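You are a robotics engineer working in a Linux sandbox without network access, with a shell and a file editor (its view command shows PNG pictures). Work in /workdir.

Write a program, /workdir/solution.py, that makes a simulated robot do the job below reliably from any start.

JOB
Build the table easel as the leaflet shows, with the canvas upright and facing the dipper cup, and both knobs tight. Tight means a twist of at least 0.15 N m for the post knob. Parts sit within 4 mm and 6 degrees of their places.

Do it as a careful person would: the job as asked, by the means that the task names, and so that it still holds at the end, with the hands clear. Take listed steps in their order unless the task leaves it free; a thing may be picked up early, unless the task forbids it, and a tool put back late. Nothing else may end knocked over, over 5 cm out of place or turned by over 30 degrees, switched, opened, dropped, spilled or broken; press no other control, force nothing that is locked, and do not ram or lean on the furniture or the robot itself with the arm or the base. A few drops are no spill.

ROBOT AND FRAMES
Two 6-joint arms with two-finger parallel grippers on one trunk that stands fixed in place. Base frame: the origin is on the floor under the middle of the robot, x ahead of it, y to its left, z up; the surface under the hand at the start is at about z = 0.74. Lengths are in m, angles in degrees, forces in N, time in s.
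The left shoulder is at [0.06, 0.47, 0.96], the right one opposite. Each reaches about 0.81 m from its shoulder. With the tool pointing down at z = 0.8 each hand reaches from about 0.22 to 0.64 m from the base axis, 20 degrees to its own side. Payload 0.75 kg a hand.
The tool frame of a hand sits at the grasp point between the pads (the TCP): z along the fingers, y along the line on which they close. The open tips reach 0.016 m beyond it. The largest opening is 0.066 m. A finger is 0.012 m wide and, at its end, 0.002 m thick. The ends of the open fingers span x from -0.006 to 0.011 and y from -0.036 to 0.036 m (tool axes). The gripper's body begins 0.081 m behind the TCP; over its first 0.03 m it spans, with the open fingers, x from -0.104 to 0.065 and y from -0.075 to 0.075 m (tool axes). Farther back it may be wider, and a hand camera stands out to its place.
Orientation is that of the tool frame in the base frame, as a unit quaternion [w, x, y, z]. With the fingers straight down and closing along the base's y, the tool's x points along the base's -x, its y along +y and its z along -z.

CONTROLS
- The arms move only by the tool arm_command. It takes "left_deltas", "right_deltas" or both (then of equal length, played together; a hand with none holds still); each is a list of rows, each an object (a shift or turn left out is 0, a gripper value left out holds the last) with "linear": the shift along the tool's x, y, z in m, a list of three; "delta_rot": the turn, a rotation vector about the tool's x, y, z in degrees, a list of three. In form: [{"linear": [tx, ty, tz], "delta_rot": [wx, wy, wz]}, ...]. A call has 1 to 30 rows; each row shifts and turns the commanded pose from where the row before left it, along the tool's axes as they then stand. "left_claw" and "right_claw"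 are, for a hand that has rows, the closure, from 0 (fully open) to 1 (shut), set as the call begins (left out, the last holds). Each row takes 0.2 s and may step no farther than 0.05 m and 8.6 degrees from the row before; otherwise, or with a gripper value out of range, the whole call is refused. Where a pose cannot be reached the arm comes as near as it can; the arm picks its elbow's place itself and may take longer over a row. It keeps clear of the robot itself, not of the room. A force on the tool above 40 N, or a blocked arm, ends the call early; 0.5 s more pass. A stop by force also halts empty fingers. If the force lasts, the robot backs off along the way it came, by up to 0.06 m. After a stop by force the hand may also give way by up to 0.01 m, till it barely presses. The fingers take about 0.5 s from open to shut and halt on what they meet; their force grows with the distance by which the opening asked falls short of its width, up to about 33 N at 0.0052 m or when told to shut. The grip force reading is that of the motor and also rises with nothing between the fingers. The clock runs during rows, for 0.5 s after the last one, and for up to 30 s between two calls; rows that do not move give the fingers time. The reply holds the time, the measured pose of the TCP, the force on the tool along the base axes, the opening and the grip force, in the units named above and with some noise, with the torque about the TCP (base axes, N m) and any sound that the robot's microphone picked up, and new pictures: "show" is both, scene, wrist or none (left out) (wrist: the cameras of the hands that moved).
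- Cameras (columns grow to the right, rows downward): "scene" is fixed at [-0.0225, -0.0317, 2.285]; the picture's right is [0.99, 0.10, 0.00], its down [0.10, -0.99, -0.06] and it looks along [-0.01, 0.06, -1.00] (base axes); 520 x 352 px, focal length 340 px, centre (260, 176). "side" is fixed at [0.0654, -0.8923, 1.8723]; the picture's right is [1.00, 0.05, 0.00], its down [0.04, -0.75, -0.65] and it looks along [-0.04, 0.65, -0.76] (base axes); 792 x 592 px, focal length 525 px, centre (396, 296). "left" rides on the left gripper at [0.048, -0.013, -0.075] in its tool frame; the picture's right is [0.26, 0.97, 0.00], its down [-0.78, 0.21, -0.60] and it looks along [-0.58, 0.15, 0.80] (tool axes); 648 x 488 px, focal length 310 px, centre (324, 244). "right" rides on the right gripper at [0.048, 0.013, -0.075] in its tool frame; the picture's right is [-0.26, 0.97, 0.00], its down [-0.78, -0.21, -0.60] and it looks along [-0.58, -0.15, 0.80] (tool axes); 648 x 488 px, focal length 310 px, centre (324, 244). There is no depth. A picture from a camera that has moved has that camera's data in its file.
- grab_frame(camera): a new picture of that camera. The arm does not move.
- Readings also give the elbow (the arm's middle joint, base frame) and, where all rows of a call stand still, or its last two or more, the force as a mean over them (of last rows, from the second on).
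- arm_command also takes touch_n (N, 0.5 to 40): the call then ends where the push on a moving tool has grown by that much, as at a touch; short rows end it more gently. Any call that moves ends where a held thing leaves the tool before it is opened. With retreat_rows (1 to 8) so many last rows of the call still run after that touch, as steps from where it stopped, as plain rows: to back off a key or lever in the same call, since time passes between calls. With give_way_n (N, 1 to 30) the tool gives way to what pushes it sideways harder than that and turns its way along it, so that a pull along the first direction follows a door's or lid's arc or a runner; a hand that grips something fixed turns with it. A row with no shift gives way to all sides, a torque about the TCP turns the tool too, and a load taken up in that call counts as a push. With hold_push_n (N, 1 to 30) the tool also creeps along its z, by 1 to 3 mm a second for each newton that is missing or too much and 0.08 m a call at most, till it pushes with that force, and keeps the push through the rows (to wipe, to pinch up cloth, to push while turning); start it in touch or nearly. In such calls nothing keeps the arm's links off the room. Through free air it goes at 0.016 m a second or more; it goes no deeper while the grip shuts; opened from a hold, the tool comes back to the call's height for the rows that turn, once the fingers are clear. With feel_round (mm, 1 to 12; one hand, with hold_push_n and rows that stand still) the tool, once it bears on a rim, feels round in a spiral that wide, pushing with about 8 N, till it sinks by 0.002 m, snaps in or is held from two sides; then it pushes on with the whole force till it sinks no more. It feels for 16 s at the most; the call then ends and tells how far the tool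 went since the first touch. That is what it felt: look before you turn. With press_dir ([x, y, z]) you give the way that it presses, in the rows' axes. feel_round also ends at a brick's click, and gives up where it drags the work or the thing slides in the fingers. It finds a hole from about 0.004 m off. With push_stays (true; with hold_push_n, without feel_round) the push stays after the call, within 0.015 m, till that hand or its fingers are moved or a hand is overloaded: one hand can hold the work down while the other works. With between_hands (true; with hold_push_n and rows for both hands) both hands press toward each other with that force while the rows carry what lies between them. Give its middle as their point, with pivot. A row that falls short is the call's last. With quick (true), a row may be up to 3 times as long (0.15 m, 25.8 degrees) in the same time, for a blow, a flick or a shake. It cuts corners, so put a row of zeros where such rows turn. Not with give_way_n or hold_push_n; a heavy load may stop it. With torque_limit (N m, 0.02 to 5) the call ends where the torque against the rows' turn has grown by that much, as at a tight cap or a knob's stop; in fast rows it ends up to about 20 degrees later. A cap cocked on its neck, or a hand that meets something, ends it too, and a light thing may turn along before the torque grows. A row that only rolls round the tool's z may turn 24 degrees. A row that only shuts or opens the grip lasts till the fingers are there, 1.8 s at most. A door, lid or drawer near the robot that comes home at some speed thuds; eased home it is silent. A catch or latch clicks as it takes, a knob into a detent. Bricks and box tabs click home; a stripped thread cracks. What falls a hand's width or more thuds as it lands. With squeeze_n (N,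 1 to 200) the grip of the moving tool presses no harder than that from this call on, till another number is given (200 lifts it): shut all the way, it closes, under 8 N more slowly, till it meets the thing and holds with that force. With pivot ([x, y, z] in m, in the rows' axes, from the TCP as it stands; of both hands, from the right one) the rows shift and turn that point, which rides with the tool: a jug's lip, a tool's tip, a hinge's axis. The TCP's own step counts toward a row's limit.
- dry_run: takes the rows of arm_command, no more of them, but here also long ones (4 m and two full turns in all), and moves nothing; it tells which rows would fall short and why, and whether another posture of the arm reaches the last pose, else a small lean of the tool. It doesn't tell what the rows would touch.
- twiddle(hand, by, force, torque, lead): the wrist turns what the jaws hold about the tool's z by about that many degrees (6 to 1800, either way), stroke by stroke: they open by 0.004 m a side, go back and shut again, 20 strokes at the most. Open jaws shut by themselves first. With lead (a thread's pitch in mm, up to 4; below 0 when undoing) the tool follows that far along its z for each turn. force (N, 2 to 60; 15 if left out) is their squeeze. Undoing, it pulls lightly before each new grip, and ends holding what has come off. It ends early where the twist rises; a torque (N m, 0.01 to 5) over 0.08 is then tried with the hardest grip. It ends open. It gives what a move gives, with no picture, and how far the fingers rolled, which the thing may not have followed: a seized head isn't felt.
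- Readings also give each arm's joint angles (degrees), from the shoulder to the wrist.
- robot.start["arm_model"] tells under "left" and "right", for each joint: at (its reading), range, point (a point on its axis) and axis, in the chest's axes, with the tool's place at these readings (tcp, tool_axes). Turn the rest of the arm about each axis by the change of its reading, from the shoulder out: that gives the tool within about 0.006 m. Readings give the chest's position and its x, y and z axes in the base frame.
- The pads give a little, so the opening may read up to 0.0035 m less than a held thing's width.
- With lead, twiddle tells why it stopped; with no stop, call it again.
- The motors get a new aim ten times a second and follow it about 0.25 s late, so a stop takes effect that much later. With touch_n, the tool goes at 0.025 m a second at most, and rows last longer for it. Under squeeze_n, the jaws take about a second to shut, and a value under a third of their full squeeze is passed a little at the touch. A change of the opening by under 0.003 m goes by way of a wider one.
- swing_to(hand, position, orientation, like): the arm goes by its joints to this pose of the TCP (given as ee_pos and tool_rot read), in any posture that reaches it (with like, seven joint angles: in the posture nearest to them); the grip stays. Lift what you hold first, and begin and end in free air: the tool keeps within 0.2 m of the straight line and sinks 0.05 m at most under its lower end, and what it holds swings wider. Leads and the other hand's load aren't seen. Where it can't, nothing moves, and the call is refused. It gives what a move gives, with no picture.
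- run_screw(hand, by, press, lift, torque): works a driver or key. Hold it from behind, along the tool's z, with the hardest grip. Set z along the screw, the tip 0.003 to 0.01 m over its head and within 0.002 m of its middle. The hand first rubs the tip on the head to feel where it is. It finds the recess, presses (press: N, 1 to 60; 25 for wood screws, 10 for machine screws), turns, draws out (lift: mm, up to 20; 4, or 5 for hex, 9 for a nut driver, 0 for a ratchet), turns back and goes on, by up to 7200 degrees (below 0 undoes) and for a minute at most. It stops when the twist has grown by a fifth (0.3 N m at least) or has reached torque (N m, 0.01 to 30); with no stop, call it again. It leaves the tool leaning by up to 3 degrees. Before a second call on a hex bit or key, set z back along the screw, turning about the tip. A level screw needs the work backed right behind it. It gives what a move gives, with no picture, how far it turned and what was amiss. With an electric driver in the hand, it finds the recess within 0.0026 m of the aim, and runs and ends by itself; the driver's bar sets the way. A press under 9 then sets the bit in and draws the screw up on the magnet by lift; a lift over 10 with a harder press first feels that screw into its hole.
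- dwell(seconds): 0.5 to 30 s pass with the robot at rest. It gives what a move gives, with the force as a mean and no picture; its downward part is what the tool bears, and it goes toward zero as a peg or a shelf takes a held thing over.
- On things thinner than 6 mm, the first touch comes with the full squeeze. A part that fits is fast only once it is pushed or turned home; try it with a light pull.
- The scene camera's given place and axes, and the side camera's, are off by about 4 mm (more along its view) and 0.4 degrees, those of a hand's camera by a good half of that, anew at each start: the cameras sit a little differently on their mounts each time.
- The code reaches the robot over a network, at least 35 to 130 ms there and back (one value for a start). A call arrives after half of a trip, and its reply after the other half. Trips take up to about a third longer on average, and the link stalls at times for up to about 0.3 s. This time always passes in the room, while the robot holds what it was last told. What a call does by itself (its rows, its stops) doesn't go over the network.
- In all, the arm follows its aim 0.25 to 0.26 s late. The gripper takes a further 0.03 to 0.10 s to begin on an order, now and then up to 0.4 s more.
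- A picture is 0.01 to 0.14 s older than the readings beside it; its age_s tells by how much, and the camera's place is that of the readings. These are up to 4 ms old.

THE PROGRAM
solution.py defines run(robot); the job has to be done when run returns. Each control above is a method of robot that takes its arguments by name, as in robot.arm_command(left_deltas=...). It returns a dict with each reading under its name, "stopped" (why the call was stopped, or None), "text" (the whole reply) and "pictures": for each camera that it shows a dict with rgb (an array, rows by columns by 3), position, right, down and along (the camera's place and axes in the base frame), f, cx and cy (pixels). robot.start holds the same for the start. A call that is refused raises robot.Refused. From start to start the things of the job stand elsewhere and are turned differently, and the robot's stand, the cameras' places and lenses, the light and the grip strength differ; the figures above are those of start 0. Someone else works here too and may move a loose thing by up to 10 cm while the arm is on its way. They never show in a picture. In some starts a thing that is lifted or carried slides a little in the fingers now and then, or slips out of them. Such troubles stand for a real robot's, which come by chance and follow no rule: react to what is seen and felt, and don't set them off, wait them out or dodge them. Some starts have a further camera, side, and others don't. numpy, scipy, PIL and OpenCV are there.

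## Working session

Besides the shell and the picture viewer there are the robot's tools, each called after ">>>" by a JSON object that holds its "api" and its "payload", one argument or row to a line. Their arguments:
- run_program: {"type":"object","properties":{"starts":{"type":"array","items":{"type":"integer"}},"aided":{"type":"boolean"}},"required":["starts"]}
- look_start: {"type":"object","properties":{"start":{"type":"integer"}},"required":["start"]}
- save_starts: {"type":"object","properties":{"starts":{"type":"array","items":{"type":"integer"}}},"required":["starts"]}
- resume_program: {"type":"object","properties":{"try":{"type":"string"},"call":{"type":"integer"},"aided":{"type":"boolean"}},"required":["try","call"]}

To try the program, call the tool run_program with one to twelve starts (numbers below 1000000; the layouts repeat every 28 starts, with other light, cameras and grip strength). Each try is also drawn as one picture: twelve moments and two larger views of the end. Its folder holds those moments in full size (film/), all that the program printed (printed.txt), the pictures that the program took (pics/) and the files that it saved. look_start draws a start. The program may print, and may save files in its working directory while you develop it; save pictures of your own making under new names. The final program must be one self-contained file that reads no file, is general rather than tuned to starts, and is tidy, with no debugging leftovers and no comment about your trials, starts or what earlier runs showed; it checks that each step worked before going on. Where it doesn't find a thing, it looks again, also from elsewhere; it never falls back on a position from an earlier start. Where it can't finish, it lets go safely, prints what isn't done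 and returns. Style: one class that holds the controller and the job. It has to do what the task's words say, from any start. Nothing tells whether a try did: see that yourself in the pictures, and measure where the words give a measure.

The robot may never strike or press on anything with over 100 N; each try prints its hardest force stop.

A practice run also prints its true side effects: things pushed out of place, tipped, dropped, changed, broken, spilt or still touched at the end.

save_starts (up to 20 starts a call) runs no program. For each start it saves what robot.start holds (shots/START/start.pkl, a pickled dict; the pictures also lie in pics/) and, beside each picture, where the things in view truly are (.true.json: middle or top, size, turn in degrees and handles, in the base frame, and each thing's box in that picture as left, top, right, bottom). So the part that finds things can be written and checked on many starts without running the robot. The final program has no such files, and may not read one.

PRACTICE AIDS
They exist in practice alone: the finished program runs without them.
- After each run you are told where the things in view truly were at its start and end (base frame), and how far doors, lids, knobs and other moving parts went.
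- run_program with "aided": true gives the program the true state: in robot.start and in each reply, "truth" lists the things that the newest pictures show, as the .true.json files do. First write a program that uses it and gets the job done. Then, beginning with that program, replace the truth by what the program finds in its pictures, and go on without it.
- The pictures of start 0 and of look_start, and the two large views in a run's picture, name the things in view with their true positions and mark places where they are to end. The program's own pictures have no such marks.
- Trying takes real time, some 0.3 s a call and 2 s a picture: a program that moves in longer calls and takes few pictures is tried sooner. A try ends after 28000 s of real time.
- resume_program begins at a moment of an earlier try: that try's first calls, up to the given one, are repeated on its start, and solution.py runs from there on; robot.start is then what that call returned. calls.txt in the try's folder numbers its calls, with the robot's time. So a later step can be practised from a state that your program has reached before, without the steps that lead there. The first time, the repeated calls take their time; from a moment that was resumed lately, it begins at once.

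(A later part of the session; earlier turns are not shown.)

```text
truly, at the end (base frame, m): easel foot middle [0.337, 0.007, 0.759], turned -92.0 degrees; easel post middle [0.362, 0.086, 0.855], turned 178.0 degrees; square collar middle [0.362, 0.086, 0.791], turned -92.0 degrees; easel post middle [0.356, -0.074, 0.855], turned 176.0 degrees; square collar middle [0.356, -0.074, 0.791], turned 178.0 degrees; grooved ledge middle [0.349, 0.007, 0.812], turned -92.0 degrees; landscape canvas middle [0.359, 0.007, 0.86], turned -93.0 degrees; clamp bar middle [0.359, 0.006, 0.909], turned -92.0 degrees; head rail middle [0.359, 0.006, 0.942], turned 88.0 degrees; dipper cup middle [0.292, 0.009, 0.766], turned 127.0 degrees; post knob middle [0.362, 0.086, 0.956], turned -118.0 degrees; post knob middle [0.356, -0.074, 0.956], turned 73.0 degrees; manikin forearm middle [0.395, -0.56, 0.784], turned -90.0 degrees
0.4 -0.7  0.1 -0.4 -0.7  0.1 -0.4 -0.7]
[718 1263s]   h 5.9 [-0.   0.6 -0. ] [1.2, 0.5, 2.6]
[719 1264s]   foot 0.4 -0.2 -0.3 -0.1 -0.0 0.0 | foot 0.60/30 post 0.56/3 post 0.60/7 knob 0.80/58 knob 0.75/69 
[719 1264s]   hold [-0.   0.   0.1  0.   0.1 -0. ] 2
[719 1264s]   h 4.9 [-0.1  0.4 -0. ] [0.5, 1.5, 3.0]
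[719 1264s]   LOWER knob True
[720 1270s]   wind 300 0.00 24.4 1 tz 0.00
[724 1280s]   settled in 1 [-0.2  0.6 -1.1]
[726 1287s]   wind 300 0.00 24.3 1 tz 0.04
[730 1296s]   settled in 1 [-0.   0.8  0.5]
[732 1304s]   wind 300 0.00 24.2 1 tz 0.06
[736 1313s]   settled in 1 [-0.3  0.6  0.3]
[738 1320s]   wind 300 0.00 24.0 1 tz 0.05
[743 1332s]   settled in 2 [0.8 0.5 0.6]
[745 1340s]   wind 300 0.00 24.3 1 tz 0.05
[749 1349s]   settled in 1 [ 0.4  0.6 -0. ]
[751 1357s]   wind 300 0.00 24.1 1 tz 0.00
[756 1368s]   settled in 2 [ 0.2 -0.2 -0.1]
[774 1388s]   wind 304 0.07 24.5 17 tz 0.06
[778 1397s]   settled in 1 [ 0.2 -0.2 -0.2]
[791 1411s]   wind 90 0.24 24.1 12 tz 0.18
[794 1415s]   foot -1.3 0.4 -0.2 -0.0 0.3 -0.1 | foot 0.79/57 post 0.27/1 post 0.22/1 knob 0.80/114 SEAT 0.2 -0.2 0.2 0.1 0.0 0.4
[794 1415s] calib 29 med 1.3 max 2.5 [2.3 1.7]
[794 1415s] CK step cup rss 268 cpu 99
[794 1415s] take cup right cost 26 tilt 30 [ 374. -176.  740.] final
[803 1429s]   locate cup [ 2.8 -2.   0.6 -1.9] sup 0.60/62 err 2/5
[807 1437s]   settled in 2 [ 0.8 -0.2  0.6]
[808 1439s]   grip 35.9 32.7 [ 1.2  0.2  0.2  0.3 -0.1 -0. ]
[818 1455s]   foot 1.0 1.0 0.6 0.2 0.0 0.0 | foot 0.75/156 post 0.60/6 post 0.59/14 knob 0.00/0 cup 0.76/48 
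[818 1455s]   hold [ 0.1 -0.1  0.5 -0.  -0.8 -0. ] 2
[821 1459s]   foot -0.3 -0.1 0.0 -0.0 -0.1 -0.0 | foot 0.73/111 post 0.61/6 post 0.61/14 knob 0.00/0 cup 0.74/62 
[821 1459s]   hold [ 0.2 -0.  -0.2  0.1  0.1 -0. ] 2
[824 1468s]   settled in 3 [-0.3 -0.2  0.1 -0.2 -0.2  0.1 -0.3 -0.2  0.1 -0.2 -0.2  0.1]
[825 1470s]   h 2.0 [-0.8 -0.6 -0. ] [0.5, -0.4, 1.4]
[826 1471s]   foot 0.4 -1.4 0.4 -0.3 0.2 -0.0 | foot 0.75/92 post 0.64/6 post 0.64/14 knob 0.00/0 cup 0.78/40 
[826 1471s]   hold [-1.3  0.4  0.6  0.3  0.6  0. ] 2
[826 1471s]   h 1.6 [-0.8  0.2 -0. ] [0.5, -0.5, 1.5]
[827 1472s]   h 0.7 [-0.6  0.5 -0.1] [-0.6, -3.6, 4.6]
[827 1472s]   LOWER cup True
[830 1477s]   foot -0.3 1.4 -0.1 0.2 -0.1 0.0 | foot 0.75/140 post 0.72/7 post 0.59/13 cup 0.83/87 SEAT -0.5 -0.1 0.1 0.2 -0.2 0.2
[830 1477s] calib 31 med 1.2 max 2.4 [1.9 1. ]
[830 1477s] CK withdraw cpu 105
The easel is built.
[838 1488s] CK end cpu 105
real 2024 s cpu 105

start 42: the program ran to its end; ended at 1339 s after 778 calls; force stops 0; side effects: none; picture: runs/037_start42/film.png
truly, at the start (base frame, m): easel foot middle [0.45, 0.067, 0.759], turned -80.0 degrees; easel post middle [0.633, 0.292, 0.851], turned -100.0 degrees; square collar middle [0.512, 0.467, 0.753], turned -133.0 degrees; easel post middle [0.62, 0.224, 0.851], turned -100.0 degrees; square collar middle [0.27, 0.19, 0.753], turned -23.0 degrees; grooved ledge middle [0.376, 0.397, 0.748], turned -67.0 degrees; landscape canvas middle [0.486, -0.14, 0.791], turned -100.0 degrees; clamp bar middle [0.429, -0.271, 0.748], turned -160.0 degrees; head rail middle [0.297, 0.02, 0.746], turned -83.0 degrees; dipper cup middle [0.405, -0.108, 0.754], turned -67.0 degrees; post knob middle [0.37, -0.182, 0.748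], turned 177.0 degrees; post knob middle [0.582, 0.02, 0.748], turned 133.0 degrees; canvas rest middle [0.486, -0.14, 0.748], turned -100.0 degrees; post holder middle [0.627, 0.258, 0.753], turned -100.0 degrees
truly, at the end (base frame, m): easel foot middle [0.347, -0.003, 0.759], turned -92.0 degrees; easel post middle [0.371, 0.076, 0.855], turned 178.0 degrees; square collar middle [0.371, 0.076, 0.791], turned 178.0 degrees; easel post middle [0.367, -0.084, 0.855], turned 177.0 degrees; square collar middle [0.367, -0.084, 0.791], turned 88.0 degrees; grooved ledge middle [0.359, -0.004, 0.812], turned -92.0 degrees; landscape canvas middle [0.369, -0.005, 0.86], turned -92.0 degrees; clamp bar middle [0.369, -0.004, 0.909], turned -92.0 degrees; head rail middle [0.37, -0.005, 0.942], turned -91.0 degrees; dipper cup middle [0.303, -0.002, 0.766], turned 166.0 degrees; post knob middle [0.367, -0.084, 0.956], turned 99.0 degrees; post knob middle [0.371, 0.076, 0.956], turned -160.0 degrees; manikin forearm middle [0.445, -0.51, 0.784], turned -90.0 degrees
 [-0.4 -0.1 -0.2 -0.4 -0.1 -0.2 -0.4 -0.1 -0.2 -0.4 -0.1 -0.2]
[651 1105s]   h 5.9 [0.1 0.1 0. ] [1.4, 0.1, 5.4]
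[652 1105s]   foot 0.2 0.1 -0.1 -0.1 0.0 0.1 | foot 0.77/54 post 0.59/5 post 0.71/7 knob 0.76/59 knob 0.85/64 
[652 1105s]   hold [ 0.   0.2 -0.2  1.5 -0.4 -0. ] 2
[652 1105s]   h 5.8 [-0.4  0.3  0. ] [0.4, 1.1, 7.8]
[652 1105s]   LOWER knob True
[653 1112s]   wind 300 0.00 24.1 1 tz 0.03
[659 1126s]   settled in 3 [-0.4 -0.9 -0.3]
[661 1134s]   wind 300 0.00 24.3 1 tz 0.01
[665 1143s]   settled in 1 [-0.3 -0.6  0.3]
[667 1150s]   wind 300 0.00 24.3 1 tz 0.04
[671 1159s]   settled in 1 [ 0.2 -0.8  0.2]
[673 1167s]   wind 300 0.00 24.4 1 tz 0.04
[677 1176s]   settled in 1 [-0.6 -0.1  0.3]
[679 1183s]   wind 300 0.00 24.5 1 tz 0.05
[684 1195s]   settled in 2 [0.7 0.2 0.7]
[686 1202s]   wind 300 0.00 24.3 1 tz 0.02
[691 1214s]   settled in 2 [0.  0.2 0.4]
[709 1232s]   wind 306 0.05 24.7 17 tz 0.03
[715 1246s]   settled in 3 [-0.9  0.2 -0.1]
[728 1260s]   wind 88 0.24 24.4 12 tz 0.17
[731 1264s]   foot -0.4 -0.1 1.0 -0.2 -0.2 -0.1 | foot 0.77/67 post 0.34/1 post 0.25/1 knob 0.84/113 SEAT 0.1 0.0 0.3 0.1 -0.0 0.0
[731 1264s] calib 31 med 1.5 max 3.4 [1.9 1.1]
[731 1264s] CK step cup rss 260 cpu 92
[731 1264s] take cup right cost 26 tilt 30 [ 299. -149.  740.] final
[740 1278s]   locate cup [-0.4  1.6  1.1  1.5] sup 0.72/62 err 3/3
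[745 1289s]   settled in 3 [-0.4  0.1 -0.3]
[746 1291s]   grip 36.8 27.1 [ 1.7  0.9 -0.4  0.1 -0.6  0. ]
[757 1306s]   foot -0.2 0.4 0.7 0.3 -0.0 0.1 | foot 0.82/151 post 0.00/0 post 0.62/6 knob 0.00/0 cup 0.76/43 
[757 1306s]   hold [-0.1  1.4  0.1  1.1  0.  -0. ] 2
[760 1310s]   foot -0.1 -0.1 -0.5 -0.3 -0.1 -0.0 | foot 0.73/111 post 0.00/0 post 0.52/7 knob 0.00/0 cup 0.83/56 
[760 1310s]   hold [-0.1 -0.9 -0.  -1.1  0.1  0. ] 2
[763 1319s]   settled in 3 [0.2 0.  0.9 0.2 0.1 1.  0.3 0.  0.8 0.3 0.1 0.9]
[764 1321s]   h 1.3 [-0.3 -0.9 -0.1] [-0.9, -1.5, 2.9]
[765 1322s]   foot 0.3 -1.0 0.6 -0.2 0.2 -0.2 | foot 0.79/86 post 0.00/0 post 0.51/7 knob 0.00/0 cup 0.85/42 
[765 1322s]   hold [-0.3 -1.1  0.5 -0.3  0.3  0. ] 2
[765 1322s]   h 0.9 [-0.6 -0.3 -0. ] [-1.2, -2.4, 1.1]
[766 1323s]   h 0.5 [-0.1  0.1 -0. ] [-2.0, -6.1, 4.0]
[766 1323s]   LOWER cup True
[769 1327s]   foot -0.3 1.1 0.2 0.4 -0.1 0.1 | foot 0.86/131 post 0.42/2 post 0.56/6 cup 0.89/92 SEAT -0.1 -0.1 0.4 0.1 0.1 0.1
[769 1327s] calib 33 med 1.5 max 3.5 [2.  1.9]
[769 1327s] CK withdraw cpu 99
The easel is built.
[778 1339s] CK end cpu 99
real 1898 s cpu 99

start 43: the program ran to its end; ended at 1407 s after 774 calls; force stops 0; side effects: none; picture: runs/037_start43/film.png
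truly, at the start (base frame, m): easel foot middle [0.457, 0.0, 0.759], turned 176.0 degrees; easel post middle [0.525, 0.3, 0.851], turned -91.0 degrees; square collar middle [0.492, 0.135, 0.753], turned 175.0 degrees; easel post middle [0.524, 0.23, 0.851], turned -91.0 degrees; square collar middle [0.222, 0.359, 0.753], turned 155.0 degrees; grooved ledge middle [0.253, 0.218, 0.748], turned 68.0 degrees; landscape canvas middle [0.509, -0.238, 0.791], turned -65.0 degrees; clamp bar middle [0.318, -0.227, 0.748], turned -89.0 degrees; head rail middle [0.214, -0.148, 0.746], turned 82.0 degrees; dipper cup middle [0.378, 0.281, 0.754], turned -116.0 degrees; post knob middle [0.458, -0.131, 0.748], turned 123.0 degrees; post knob middle [0.233, 0.048, 0.748], turned 152.0 degrees; canvas rest middle [0.509, -0.238, 0.748], turned -65.0 degrees; post holder middle [0.525, 0.265, 0.753], turned -91.0 degrees; leaflet middle [0.694, -0.174, 0.873], turned -87.0 degrees
truly, at the end (base frame, m): easel foot middle [0.341, 0.008, 0.759], turned -89.0 degrees; easel post middle [0.361, 0.088, 0.855], turned -179.0 degrees; square collar middle [0.365, -0.072, 0.791], turned -89.0 degrees; easel post middle [0.365, -0.072, 0.855], turned 180.0 degrees; square collar middle [0.361, 0.088, 0.791], turned -89.0 degrees; grooved ledge middle [0.353, 0.008, 0.812], turned -89.0 degrees; landscape canvas middle [0.363, 0.008, 0.86], turned -89.0 degrees; clamp bar middle [0.363, 0.008, 0.909], turned 91.0 degrees; head rail middle [0.363, 0.008, 0.942], turned 91.0 degrees; dipper cup middle [0.298, 0.006, 0.766], turned 142.0 degrees; post knob middle [0.365, -0.072, 0.956], turned 16.0 degrees; post knob middle [0.361, 0.088, 0.956], turned 48.0 degrees; manikin forearm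 middle [0.395, -0.56, 0.784], turned -90.0 degrees
   0.4 -0.5 -0.   0.4 -0.5 -0.   0.4 -0.5 -0.   0.4]
[656 1188s]   h 6.0 [ 0.4  0.5 -0. ] [1.7, 1.1, 4.9]
[657 1189s]   foot 0.2 0.2 -0.2 -0.1 -0.0 0.0 | foot 0.59/50 post 0.48/5 post 0.65/7 knob 0.75/56 knob 0.84/65 
[657 1189s]   hold [-0.2  0.1 -0.3  1.5 -0.2 -0. ] 2
[657 1189s]   h 5.8 [-0.2  0.7 -0. ] [2.3, 1.4, 8.5]
[657 1189s]   LOWER knob True
[658 1196s]   wind 300 0.00 24.3 1 tz 0.02
[664 1210s]   settled in 3 [ 0.1 -0.6 -0.6]
[666 1218s]   wind 300 0.00 24.2 1 tz 0.04
[670 1227s]   settled in 1 [-0.   0.2 -0.3]
[672 1235s]   wind 300 0.00 24.5 1 tz 0.02
[676 1244s]   settled in 1 [0.2 0.3 0.1]
[678 1252s]   wind 300 0.00 24.2 1 tz -0.01
[682 1261s]   settled in 1 [-0.5 -0.   0.6]
[684 1269s]   wind 300 0.00 24.3 1 tz 0.02
[688 1278s]   settled in 1 [ 0.2 -0.   0.7]
[690 1285s]   wind 300 0.00 24.4 1 tz 0.05
[694 1295s]   settled in 1 [ 0.3 -0.1  1.4]
[712 1314s]   wind 302 0.07 24.3 17 tz 0.00
[716 1323s]   settled in 1 [ 0.3 -0.9 -0.5]
[729 1337s]   wind 84 0.25 24.4 12 tz 0.20
[732 1341s]   foot 0.2 0.1 0.5 -0.1 0.1 0.1 | foot 0.78/64 post 0.27/1 post 0.46/2 knob 0.73/114 SEAT 0.0 0.1 0.4 0.1 -0.0 0.5
[732 1341s] calib 30 med 1.3 max 3.6 [2.8 1.3]
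[732 1341s] CK step cup rss 266 cpu 95
[732 1341s] take cup left cost 26 tilt 30 [382. 279. 740.] final
[741 1355s]   locate cup [ 1.8 -1.5  0.4  2.7] sup 0.67/47 err 7/6
[744 1361s]   settled in 1 [-0.2 -0.   1.1]
[745 1363s]   grip 36.8 27.7 [ 0.4 -0.2  0.9  0.2 -0.2 -0.2]
[754 1376s]   foot 0.5 -0.6 0.2 0.2 -0.1 0.1 | foot 0.76/148 post 0.69/6 post 0.00/0 knob 0.00/0 cup 0.64/41 
[754 1376s]   hold [-0.1  1.2 -0.3  1.1  0.2 -0. ] 2
[757 1380s]   foot -0.1 -0.2 -0.1 -0.2 0.0 0.0 | foot 0.68/104 post 0.67/6 post 0.00/0 knob 0.00/0 cup 0.72/53 
[757 1380s]   hold [ 0.2 -1.3 -0.3 -1.9 -0.3  0. ] 2
[759 1387s]   settled in 2 [-0.4 -0.1 -0.9 -0.4 -0.1 -1.1 -0.4 -0.1 -0.9 -0.4 -0.1 -1. ]
[760 1388s]   h 0.5 [-0.3  0.9 -0. ] [-0.7, 2.2, 2.1]
[761 1389s]   foot -0.4 -0.6 0.1 -0.1 -0.1 0.1 | foot 0.73/82 post 0.68/6 post 0.00/0 knob 0.00/0 cup 0.82/42 
[761 1389s]   hold [ 0.  -0.8  0.3 -0.3  0.   0. ] 2
[761 1389s]   h 0.6 [-0.5  0.5 -0. ] [-1.1, 4.2, 2.0]
[762 1391s]   h 0.5 [ 0.8 -1.2 -0.2] [-1.4, 0.4, 5.4]
[762 1391s]   LOWER cup True
[765 1395s]   foot 0.7 0.9 0.3 0.2 0.3 0.1 | foot 0.74/127 post 0.70/6 post 0.72/8 cup 0.78/92 SEAT 0.0 0.3 0.3 -0.1 -0.3 -0.1
[765 1395s] calib 32 med 1.5 max 3.5 [2.2 1.5]
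[765 1395s] CK withdraw cpu 102
The easel is built.
[774 1407s] CK end cpu 102
real 1908 s cpu 102

start 44: the program ran to its end; ended at 1494 s after 844 calls; force stops 0; side effects: none; picture: runs/037_start44/film.png
truly, at the start (base frame, m): easel foot middle [0.559, -0.024, 0.759], turned -5.0 degrees; easel post middle [0.532, 0.31, 0.851], turned -71.0 degrees; square collar middle [0.375, 0.089, 0.753], turned -55.0 degrees; easel post middle [0.555, 0.243, 0.851], turned -71.0 degrees; square collar middle [0.702, 0.157, 0.753], turned -133.0 degrees; grooved ledge middle [0.394, 0.289, 0.748], turned 70.0 degrees; landscape canvas middle [0.602, -0.282, 0.791], turned -82.0 degrees; clamp bar middle [0.396, -0.247, 0.748], turned -94.0 degrees; head rail middle [0.328, -0.234, 0.746], turned -78.0 degrees; dipper cup middle [0.311, 0.034, 0.754], turned -6.0 degrees; post knob middle [0.48, 0.099, 0.748], turned -84.0 degrees; post knob middle [0.369, -0.07, 0.748], turned 162.0 degrees; post holder middle [0.544, 0.276, 0.753], turned -71.0 degrees; canvas rest middle [0.602, -0.282, 0.748], turned -82.0 degrees
truly, at the end (base frame, m): easel foot middle [0.354, 0.003, 0.759], turned -89.0 degrees; easel post middle [0.375, 0.084, 0.855], turned 180.0 degrees; square collar middle [0.375, 0.084, 0.791], turned 1.0 degrees; easel post middle [0.377, -0.076, 0.855], turned 179.0 degrees; square collar middle [0.377, -0.076, 0.791], turned -89.0 degrees; grooved ledge middle [0.366, 0.004, 0.812], turned -89.0 degrees; landscape canvas middle [0.376, 0.003, 0.86], turned -89.0 degrees; clamp bar middle [0.376, 0.004, 0.909], turned 91.0 degrees; head rail middle [0.377, 0.003, 0.942], turned -89.0 degrees; dipper cup middle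 [0.31, 0.002, 0.766], turned 1.0 degrees; post knob middle [0.375, 0.084, 0.956], turned -113.0 degrees; post knob middle [0.377, -0.076, 0.956], turned 163.0 degrees
.5  0.  -0.6  0.5  0.  -0.6  0.5  0.  -0.6  0.5]
[714 1250s]   h 6.6 [ 0.3 -0.7  0. ] [4.5, 5.1, 3.2]
[715 1251s]   foot 0.5 0.1 0.2 -0.0 -0.1 0.0 | foot 0.82/53 post 0.82/20 post 0.83/13 knob 0.75/22 knob 0.82/74 
[715 1251s]   hold [-0.   0.  -0.1 -0.  -0.3 -0. ] 2
[715 1251s]   h 6.2 [0.3 0.1 0. ] [4.7, 5.4, 3.8]
[715 1251s]   LOWER knob True
[716 1257s]   wind 300 0.00 24.3 1 tz 0.04
[722 1272s]   settled in 3 [-0.2  0.2  0.3]
[724 1279s]   wind 300 0.00 24.6 1 tz 0.01
[728 1288s]   settled in 1 [-0.8  0.4  0.7]
[730 1296s]   wind 300 0.00 24.8 1 tz 0.03
[737 1313s]   settled in 4 [0.1 0.6 2.1]
[739 1320s]   wind 300 0.00 24.5 1 tz 0.00
[743 1329s]   settled in 1 [ 0.2 -0.6 -0.3]
[745 1337s]   wind 300 0.00 24.5 1 tz 0.04
[751 1351s]   settled in 3 [-0.3  0.3 -0.1]
[753 1359s]   wind 300 0.00 24.4 1 tz 0.02
[757 1368s]   settled in 1 [-0.1  0.4 -0.6]
[775 1386s]   wind 303 0.07 24.6 17 tz 0.05
[779 1395s]   settled in 1 [0.3 0.3 1.4]
[795 1412s]   wind 87 0.27 24.6 15 tz 0.24
[798 1416s]   foot -0.8 -0.6 -0.4 -0.3 0.1 -0.1 | foot 0.84/66 post 0.85/15 post 0.78/7 knob 0.81/114 SEAT -0.0 0.3 0.3 0.0 0.1 0.1
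[798 1416s] calib 31 med 1.6 max 2.7 [2.1 1.7]
[798 1416s] CK step cup rss 268 cpu 100
[798 1416s] take cup left cost 26 tilt 30 [349. 152. 741.] final
[807 1431s]   locate cup [-1.   1.2  0.6 -8.3] sup 0.77/61 err 8/2
[811 1440s]   settled in 2 [-0.3  0.3  0.8]
[812 1441s]   grip 36.2 33.2 [-0.1 -0.8  0.4 -0.2  0.   0. ]
[823 1458s]   foot 0.7 -0.3 0.7 0.4 -0.1 0.0 | foot 0.83/163 post 0.73/8 post 0.46/2 knob 0.00/0 cup 0.73/56 
[823 1458s]   hold [ 2.   0.1 -6.7 -0.5 -3.4 -0.1] 2
[826 1462s]   foot -0.0 -0.5 -0.1 -0.2 -0.1 -0.0 | foot 0.84/132 post 0.72/8 post 0.28/2 knob 0.00/0 cup 0.83/65 
[826 1462s]   hold [-0.2  0.  -0.2  0.   0.4  0. ] 2
[830 1474s]   settled in 4 [ 0.6 -1.3  1.1  0.7 -1.3  1.1  0.6 -1.3  1.1  0.7 -1.3  1.1]
[831 1476s]   h 0.7 [ 0.   0.  -0.1] [0.3, 1.2, 1.3]
[832 1476s]   foot -0.0 -0.1 -0.1 -0.1 0.0 0.2 | foot 0.83/108 post 0.71/7 post 0.24/2 knob 0.00/0 cup 0.89/42 
[832 1476s]   hold [-0.7 -0.2  0.3 -0.1  0.3  0.1] 2
[832 1476s]   h 1.0 [-0.6 -0.1 -0. ] [0.5, 0.6, 3.0]
[833 1478s]   h 0.8 [-0.  -1.1 -0.1] [-4.2, 8.9, 5.0]
[833 1478s]   LOWER cup True
[836 1483s]   foot 0.1 0.7 0.2 0.0 0.3 -0.0 | foot 0.83/150 post 0.72/7 post 0.48/3 cup 0.83/84 SEAT -0.0 -0.1 0.2 -0.2 -0.1 -0.3
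[836 1483s] calib 33 med 1.6 max 2.7 [2.7 1.9]
[836 1483s] CK withdraw cpu 107
The easel is built.
[844 1494s] CK end cpu 107
real 2018 s cpu 107

start 45: the program ran to its end; ended at 1417 s after 797 calls; force stops 0; side effects: none; picture: runs/037_start45/film.png
truly, at the start (base frame, m): easel foot middle [0.44, -0.035, 0.759], turned 88.0 degrees; easel post middle [0.435, 0.262, 0.851], turned -79.0 degrees; square collar middle [0.235, 0.022, 0.753], turned -173.0 degrees; easel post middle [0.448, 0.193, 0.851], turned -79.0 degrees; square collar middle [0.248, 0.127, 0.753], turned -123.0 degrees; grooved ledge middle [0.232, 0.274, 0.748], turned 104.0 degrees; landscape canvas middle [0.482, -0.301, 0.791], turned -100.0 degrees; clamp bar middle [0.282, -0.255, 0.748], turned -107.0 degrees; head rail middle [0.399, -0.329, 0.746], turned 97.0 degrees; dipper cup middle [0.314, -0.066, 0.754], turned -4.0 degrees; post knob middle [0.256, -0.044, 0.748], turned -39.0 degrees; post knob middle [0.518, -0.186, 0.748], turned 90.0 degrees; post holder middle [0.441, 0.227, 0.753], turned -79.0 degrees; canvas rest middle [0.482, -0.301, 0.748], turned -100.0 degrees; leaflet middle [0.703, -0.212, 0.873], turned -86.0 degrees
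truly, at the end (base frame, m): easel foot middle [0.337, -0.001, 0.759], turned -86.0 degrees; easel post middle [0.354, 0.08, 0.855], turned -177.0 degrees; square collar middle [0.354, 0.08, 0.791], turned 94.0 degrees; easel post middle [0.365, -0.079, 0.855], turned -178.0 degrees; square collar middle [0.364, -0.079, 0.791], turned -86.0 degrees; grooved ledge middle [0.349, 0.0, 0.812], turned -86.0 degrees; landscape canvas middle [0.358, 0.0, 0.86], turned -86.0 degrees; clamp bar middle [0.359, 0.0, 0.909], turned 94.0 degrees; head rail middle [0.36, 0.0, 0.942], turned 94.0 degrees; dipper cup middle [0.294, -0.003, 0.766], turned 1.0 degrees; post knob middle [0.354, 0.08, 0.956], turned 37.0 degrees; post knob middle [0.365, -0.079, 0.956], turned -15.0 degrees
.   0.2 -0.6 -0.   0.2 -0.6 -0.   0.2 -0.6 -0.   0.2 -0.6]
[679 1196s]   h 5.9 [0.1 0.2 0. ] [1.8, 2.3, 7.6]
[680 1197s]   foot -0.1 -0.8 -0.0 -0.2 0.1 0.0 | foot 0.78/51 post 0.78/19 post 0.77/11 knob 0.81/22 knob 0.83/81 
[680 1197s]   hold [-0.   0.  -0.   0.9 -0.  -0. ] 2
[680 1197s]   h 6.1 [0.1 0.4 0. ] [1.0, 2.3, 8.7]
[680 1197s]   LOWER knob True
[681 1205s]   wind 300 0.00 24.3 1 tz 0.01
[686 1217s]   settled in 2 [ 0.6 -0.5  0.2]
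[688 1224s]   wind 300 0.00 24.1 1 tz 0.04
[692 1234s]   settled in 1 [ 0.1  0.2 -0.6]
[694 1241s]   wind 300 0.00 24.3 1 tz 0.01
[698 1250s]   settled in 1 [ 0.6 -0.2  0.2]
[700 1258s]   wind 300 0.00 24.2 1 tz 0.04
[705 1270s]   settled in 2 [-0.2 -0.1  0.5]
[707 1277s]   wind 300 0.00 24.3 1 tz 0.04
[711 1286s]   settled in 1 [ 0.5 -0.6  1. ]
[713 1294s]   wind 300 0.00 24.4 1 tz 0.03
[717 1303s]   settled in 1 [ 0.3 -0.1 -0.2]
[735 1322s]   wind 302 0.07 24.5 17 tz 0.03
[739 1331s]   settled in 1 [0.2 0.1 0. ]
[752 1345s]   wind 81 0.25 24.4 12 tz 0.20
[755 1349s]   foot -0.1 0.9 -0.3 0.0 0.0 0.3 | foot 0.87/65 post 0.83/15 post 0.56/4 knob 0.86/112 SEAT -0.2 0.1 0.1 -0.1 -0.0 -0.1
[755 1349s] calib 29 med 1.3 max 1.8 [1.7 0.6]
[755 1349s] CK step cup rss 261 cpu 95
[755 1349s] take cup left cost 26 tilt 30 [351. 249. 740.] final
[764 1364s]   locate cup [-1.1 -0.7  0.1 -7.6] sup 0.66/47 err 5/4
[768 1373s]   settled in 2 [0.4 0.4 0.5]
[769 1374s]   grip 36.3 29.1 [ 1.2  0.3  0.2 -0.  -0.1  0.5]
[779 1390s]   foot 0.8 -0.0 0.1 0.5 -0.0 0.1 | foot 0.83/162 post 0.78/12 post 0.66/5 knob 0.00/0 cup 0.81/49 
[779 1390s]   hold [ 1.3  0.5 -0.1  0.4 -0.9  0.1] 2
[782 1394s]   foot -0.1 -0.4 -0.5 -0.3 -0.0 -0.1 | foot 0.79/116 post 0.75/13 post 0.56/5 knob 0.00/0 cup 0.80/64 
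[782 1394s]   hold [-0.5 -0.4 -0.5 -0.5  1.3 -0.1] 2
[783 1397s]   settled in 1 [0.3 0.1 0.  0.4 0.1 0.  0.3 0.  0.2 0.4 0.  0.2]
[784 1399s]   h 1.5 [ 0.6  1.2 -0.2] [-0.6, -0.1, 1.7]
[785 1400s]   foot -0.5 -0.4 0.4 -0.0 -0.0 0.2 | foot 0.83/95 post 0.75/13 post 0.38/4 knob 0.00/0 cup 0.89/42 
[785 1400s]   hold [-0.7 -0.1  0.3 -0.   0.2 -0. ] 2
[785 1400s]   h 1.2 [ 0.1  0.8 -0.1] [-0.1, -1.2, 1.5]
[786 1401s]   h 0.4 [ 0.3  0.5 -0.1] [-2.7, 4.3, 7.8]
[786 1401s]   LOWER cup True
[789 1406s]   foot 0.6 0.3 0.0 0.2 0.1 -0.2 | foot 0.88/142 post 0.78/12 post 0.69/8 cup 0.85/92 SEAT 0.2 0.4 0.4 -0.5 0.0 -0.3
[789 1406s] calib 31 med 1.2 max 1.9 [1.7 1.7]
[789 1406s] CK withdraw cpu 102
The easel is built.
[797 1417s] CK end cpu 102
real 1914 s cpu 102

start 46: the program ran to its end; ended at 1391 s after 772 calls; force stops 0; side effects: none; picture: runs/037_start46/film.png
truly, at the start (base frame, m): easel foot middle [0.391, 0.105, 0.759], turned -86.0 degrees; easel post middle [0.5, 0.353, 0.851], turned -99.0 degrees; square collar middle [0.23, 0.245, 0.753], turned 45.0 degrees; easel post middle [0.489, 0.284, 0.851], turned -99.0 degrees; square collar middle [0.31, 0.257, 0.753], turned 145.0 degrees; grooved ledge middle [0.344, 0.45, 0.748], turned -96.0 degrees; landscape canvas middle [0.493, -0.181, 0.791], turned -100.0 degrees; clamp bar middle [0.362, -0.157, 0.748], turned 84.0 degrees; head rail middle [0.221, 0.016, 0.746], turned 91.0 degrees; dipper cup middle [0.555, 0.101, 0.754], turned 40.0 degrees; post knob middle [0.53, -0.038, 0.748], turned 116.0 degrees; post knob middle [0.417, -0.155, 0.748], turned -178.0 degrees; post holder middle [0.494, 0.319, 0.753], turned -99.0 degrees; canvas rest middle [0.493, -0.181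, 0.748], turned -100.0 degrees; leaflet middle [0.721, -0.068, 0.873], turned -90.0 degrees
truly, at the end (base frame, m): easel foot middle [0.35, 0.012, 0.759], turned -89.0 degrees; easel post middle [0.372, -0.068, 0.855], turned -91.0 degrees; square collar middle [0.371, 0.092, 0.791], turned -180.0 degrees; easel post middle [0.371, 0.092, 0.855], turned -90.0 degrees; square collar middle [0.372, -0.068, 0.791], turned -90.0 degrees; grooved ledge middle [0.362, 0.012, 0.812], turned -89.0 degrees; landscape canvas middle [0.372, 0.012, 0.86], turned -90.0 degrees; clamp bar middle [0.372, 0.012, 0.909], turned 90.0 degrees; head rail middle [0.372, 0.012, 0.942], turned -89.0 degrees; dipper cup middle [0.305, 0.012, 0.766], turned 108.0 degrees; post knob middle [0.371, 0.092, 0.956], turned -163.0 degrees; post knob middle [0.372, -0.067, 0.956], turned 74.0 degrees; manikin forearm middle [0.395, -0.51, 0.784], turned -90.0 degrees; manikin forearm middle [0.395, -0.57, 0.784], turned -90.0 degrees; manikin shin middle [0.465, -0.51, 0.786], turned -90.0 degrees; manikin foot middle [0.289, -0.548, 0.75], turned -98.0 degrees
3  2.1 -0.1 -0.3  2.1 -0.1 -0.3  2.1 -0.1 -0.3  2.1]
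[642 1149s]   h 5.6 [-0.3  0.4 -0. ] [5.3, 5.3, 2.6]
[643 1150s]   foot -0.3 -0.3 -0.2 -0.0 0.1 -0.1 | foot 0.71/52 post 0.52/6 post 0.70/8 knob 0.71/59 knob 0.79/73 
[643 1150s]   hold [ 0.   0.4 -0.1  1.7 -0.1  0. ] 2
[643 1150s]   h 5.8 [-0.1  0.3  0. ] [4.7, 5.8, 1.8]
[643 1150s]   LOWER knob True
[644 1158s]   wind 300 0.00 24.3 1 tz 0.04
[649 1170s]   settled in 2 [ 0.6 -0.3 -0.6]
[651 1178s]   wind 300 0.00 24.1 1 tz 0.03
[657 1192s]   settled in 3 [0.2 0.9 0. ]
[659 1200s]   wind 300 0.00 24.1 1 tz 0.03
[663 1209s]   settled in 1 [ 0.7 -0.6  0.2]
[665 1216s]   wind 300 0.00 24.2 1 tz 0.04
[671 1231s]   settled in 3 [-0.3  0.1 -0.1]
[673 1239s]   wind 300 0.00 24.2 1 tz 0.05
[677 1248s]   settled in 1 [-0.5  0.1  0.9]
[679 1255s]   wind 300 0.00 24.4 1 tz 0.01
[683 1264s]   settled in 1 [ 0.1 -0.3  0.9]
[701 1283s]   wind 305 0.06 24.1 17 tz 0.02
[708 1301s]   settled in 4 [0.3 0.9 0. ]
[726 1320s]   wind 84 0.24 23.8 17 tz 0.19
[729 1323s]   foot 0.2 0.5 -0.1 -0.1 -0.1 -0.1 | foot 0.85/63 post 0.26/1 post 0.28/1 knob 0.77/112 SEAT -0.2 0.1 0.3 0.1 -0.0 0.2
[729 1323s] calib 28 med 1.4 max 4.2 [4.  0.7]
[729 1323s] CK step cup rss 266 cpu 101
[729 1323s] take cup left cost 26 tilt 30 [549.  94. 740.] final
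[738 1337s]   locate cup [ 2.7 -0.5  0.5  2.7] sup 0.62/62 err 7/6
[741 1343s]   settled in 1 [ 0.4 -0.7  0.4]
[742 1344s]   grip 36.7 33.3 [ 2.4 -1.3  0.8 -0.3 -0.4 -0. ]
[752 1360s]   foot 0.4 -0.9 -0.0 0.4 0.1 0.1 | foot 0.83/153 post 0.62/4 post 0.00/0 knob 0.00/0 cup 0.66/44 
[752 1360s]   hold [ 0.2  1.1  0.3 -0.9 -0.1  0. ] 2
[755 1364s]   foot 0.2 0.3 0.1 -0.1 -0.1 0.1 | foot 0.76/116 post 0.61/4 post 0.00/0 knob 0.00/0 cup 0.74/50 
[755 1364s]   hold [ 0.1 -0.8 -0.3 -0.2 -0.1 -0. ] 2
[757 1370s]   settled in 2 [-0.6 -0.2  0.2 -0.6 -0.1  0.2 -0.5 -0.2  0.3 -0.5 -0.1  0.3]
[758 1372s]   h 2.4 [ 0.4  1.6 -0.3] [0.4, 1.1, 2.0]
[759 1373s]   foot -0.7 -0.7 0.1 -0.2 -0.1 -0.1 | foot 0.79/96 post 0.62/3 post 0.00/0 knob 0.00/0 cup 0.76/36 
[759 1373s]   hold [ 0.   1.5  0.7  0.5  0.1 -0. ] 2
[759 1373s]   h 2.7 [-0.5  0.9 -0.4] [0.2, 0.6, 2.2]
[760 1374s]   h 1.1 [-0.1  0.9 -0.3] [-2.4, 3.6, 5.8]
[760 1374s]   LOWER cup True
[763 1379s]   foot 0.6 0.9 0.1 0.2 0.1 -0.0 | foot 0.76/137 post 0.62/3 post 0.41/1 cup 0.77/86 SEAT 0.2 0.3 0.4 -0.2 0.4 -0.3
[763 1379s] calib 30 med 1.4 max 4.3 [1.4 1.5]
[763 1379s] CK withdraw cpu 108
The easel is built.
[772 1391s] CK end cpu 108
real 1961 s cpu 108

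start 49: the program ran to its end; ended at 1419 s after 760 calls; force stops 0; side effects: none; picture: runs/037_start49/film.png
truly, at the start (base frame, m): easel foot middle [0.371, 0.032, 0.759], turned 75.0 degrees; easel post middle [0.537, 0.275, 0.851], turned -90.0 degrees; square collar middle [0.542, 0.079, 0.753], turned 71.0 degrees; easel post middle [0.537, 0.205, 0.851], turned -90.0 degrees; square collar middle [0.227, 0.095, 0.753], turned -179.0 degrees; grooved ledge middle [0.391, 0.331, 0.748], turned -73.0 degrees; landscape canvas middle [0.399, -0.208, 0.791], turned -78.0 degrees; clamp bar middle [0.292, -0.23, 0.748], turned -87.0 degrees; head rail middle [0.237, -0.136, 0.746], turned -92.0 degrees; dipper cup middle [0.281, 0.25, 0.754], turned -98.0 degrees; post knob middle [0.526, -0.245, 0.748], turned -177.0 degrees; post knob middle [0.564, -0.131, 0.748], turned 26.0 degrees; canvas rest middle [0.399, -0.208, 0.748], turned -78.0 degrees; leaflet middle [0.706, -0.216, 0.873], turned -93.0 degrees; post holder middle [0.537, 0.24, 0.753], turned -90.0 degrees
truly, at the end (base frame, m): easel foot middle [0.343, -0.002, 0.759], turned -92.0 degrees; easel post middle [0.367, 0.077, 0.855], turned 177.0 degrees; square collar middle [0.363, -0.083, 0.791], turned 88.0 degrees; easel post middle [0.362, -0.083, 0.855], turned 177.0 degrees; square collar middle [0.367, 0.077, 0.791], turned -2.0 degrees; grooved ledge middle [0.355, -0.002, 0.812], turned -92.0 degrees; landscape canvas middle [0.364, -0.003, 0.86], turned -92.0 degrees; clamp bar middle [0.365, -0.003, 0.909], turned 88.0 degrees; head rail middle [0.365, -0.002, 0.942], turned 88.0 degrees; dipper cup middle [0.299, -0.001, 0.766], turned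 69.0 degrees; post knob middle [0.362, -0.083, 0.956], turned 88.0 degrees; post knob middle [0.367, 0.077, 0.956], turned 91.0 degrees
0.1  0.8 -0.1  0.1  0.8 -0.1  0.1  0.8]
[630 1173s]   h 5.7 [-0.2  0.3  0. ] [1.4, 1.3, 3.8]
[631 1173s]   foot 0.2 0.5 -0.9 0.2 -0.0 -0.3 | foot 0.46/33 post 0.55/4 post 0.59/6 knob 0.84/55 knob 0.84/72 
[631 1173s]   hold [-0.1  0.  -0.5  2.  -0.  -0. ] 2
[631 1173s]   h 6.0 [-0.   0.5 -0. ] [0.8, 1.6, 5.6]
[631 1173s]   LOWER knob True
[632 1180s]   wind 300 0.00 24.9 1 tz -0.00
[636 1189s]   settled in 1 [ 0.1  0.5 -0.3]
[638 1197s]   wind 300 0.00 24.8 1 tz 0.00
[645 1215s]   settled in 4 [-0.2  0.1  1.1]
[647 1222s]   wind 300 0.00 24.6 1 tz 0.01
[651 1232s]   settled in 1 [ 0.2 -0.4 -0.3]
[653 1240s]   wind 300 0.00 24.7 1 tz 0.04
[657 1249s]   settled in 1 [ 0.3 -0.4 -0.2]
[659 1257s]   wind 300 0.00 24.6 1 tz 0.05
[666 1275s]   settled in 4 [-0.9  0.9  1.1]
[668 1282s]   wind 300 0.00 24.1 1 tz 0.03
[672 1292s]   settled in 1 [-0.8 -0.1 -0.3]
[690 1311s]   wind 306 0.05 24.2 17 tz -0.00
[695 1324s]   settled in 2 [0.6 0.  1.6]
[715 1345s]   wind 104 0.25 24.2 19 tz 0.18
[718 1350s]   foot -0.7 -0.1 1.2 -0.2 0.1 -0.2 | foot 0.67/58 post 0.25/1 post 0.35/1 knob 0.82/113 SEAT 0.3 -0.2 0.5 0.1 0.2 0.1
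[718 1350s] calib 29 med 1.5 max 2.9 [1.9 1.5]
[718 1350s] CK step cup rss 261 cpu 99
[718 1350s] take cup left cost 26 tilt 30 [282. 254. 740.] final
[728 1367s]   locate cup [-1.9  0.2 -0.1  1.1] sup 0.67/56 err 4/4
[731 1372s]   settled in 1 [-0.1 -0.6  1.5]
[732 1374s]   grip 36.5 29.4 [ 0.4 -0.8  1.1  0.   0.   0.2]
[742 1390s]   foot 0.3 0.5 0.4 0.3 0.0 0.2 | foot 0.80/169 post 0.74/26 post 0.03/5 knob 0.33/1 cup 0.78/48 
[742 1390s]   hold [ 0.8  0.  -0.  -0.1  0.9 -0. ] 2
[745 1394s]   foot 0.2 -0.6 -0.6 -0.3 -0.0 0.0 | foot 0.72/118 post 0.76/26 post 0.68/12 knob 0.00/0 cup 0.84/65 
[745 1394s]   hold [ 0.1  0.1 -0.4  0.2 -0.8  0. ] 2
[746 1398s]   settled in 1 [-0.2 -0.3  0.6 -0.4 -0.3  0.6 -0.2 -0.1  0.5 -0.4 -0.1  0.4]
[747 1400s]   h 1.9 [ 0.3  0.8 -0. ] [0.0, -0.6, 1.7]
[748 1401s]   foot -0.1 -0.3 0.3 -0.0 -0.1 0.0 | foot 0.74/101 post 0.76/25 post 0.67/12 knob 0.00/0 cup 0.87/44 
[748 1401s]   hold [ 0.3 -0.2  0.3 -0.3  0.3  0. ] 2
[748 1401s]   h 2.0 [ 0.2  0.9 -0. ] [0.6, -0.9, 1.9]
[749 1402s]   h 0.6 [ 0.4  0.1 -0. ] [-0.3, -0.8, 7.7]
[749 1402s]   LOWER cup True
[752 1408s]   foot 0.5 0.3 0.0 0.2 0.2 -0.1 | foot 0.83/147 post 0.80/24 post 0.56/13 cup 0.81/92 SEAT -0.0 -0.2 0.3 0.5 0.1 -0.4
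[752 1408s] calib 31 med 1.4 max 3.0 [1.  0.9]
[752 1408s] CK withdraw cpu 105
The easel is built.
[760 1419s] CK end cpu 106
real 1965 s cpu 106
```

```bash
cd /workdir && ls && wc -l src/*.py
```

```text
exp
lg
mk.py
mkx.sh
pics
py
runs
shots
solution.py
src
st
start0
tools
va
view
vm
  105 src/a_geometry.py
  109 src/b_arm.py
  201 src/c_models.py
  184 src/d_vision.py
  103 src/d_xsearch.py
  424 src/e_control.py
  175 src/f_afind.py
  195 src/f_plan.py
  299 src/g_handle.py
   85 src/i_job.py
    3 src/z_main.py
 1883 total
```

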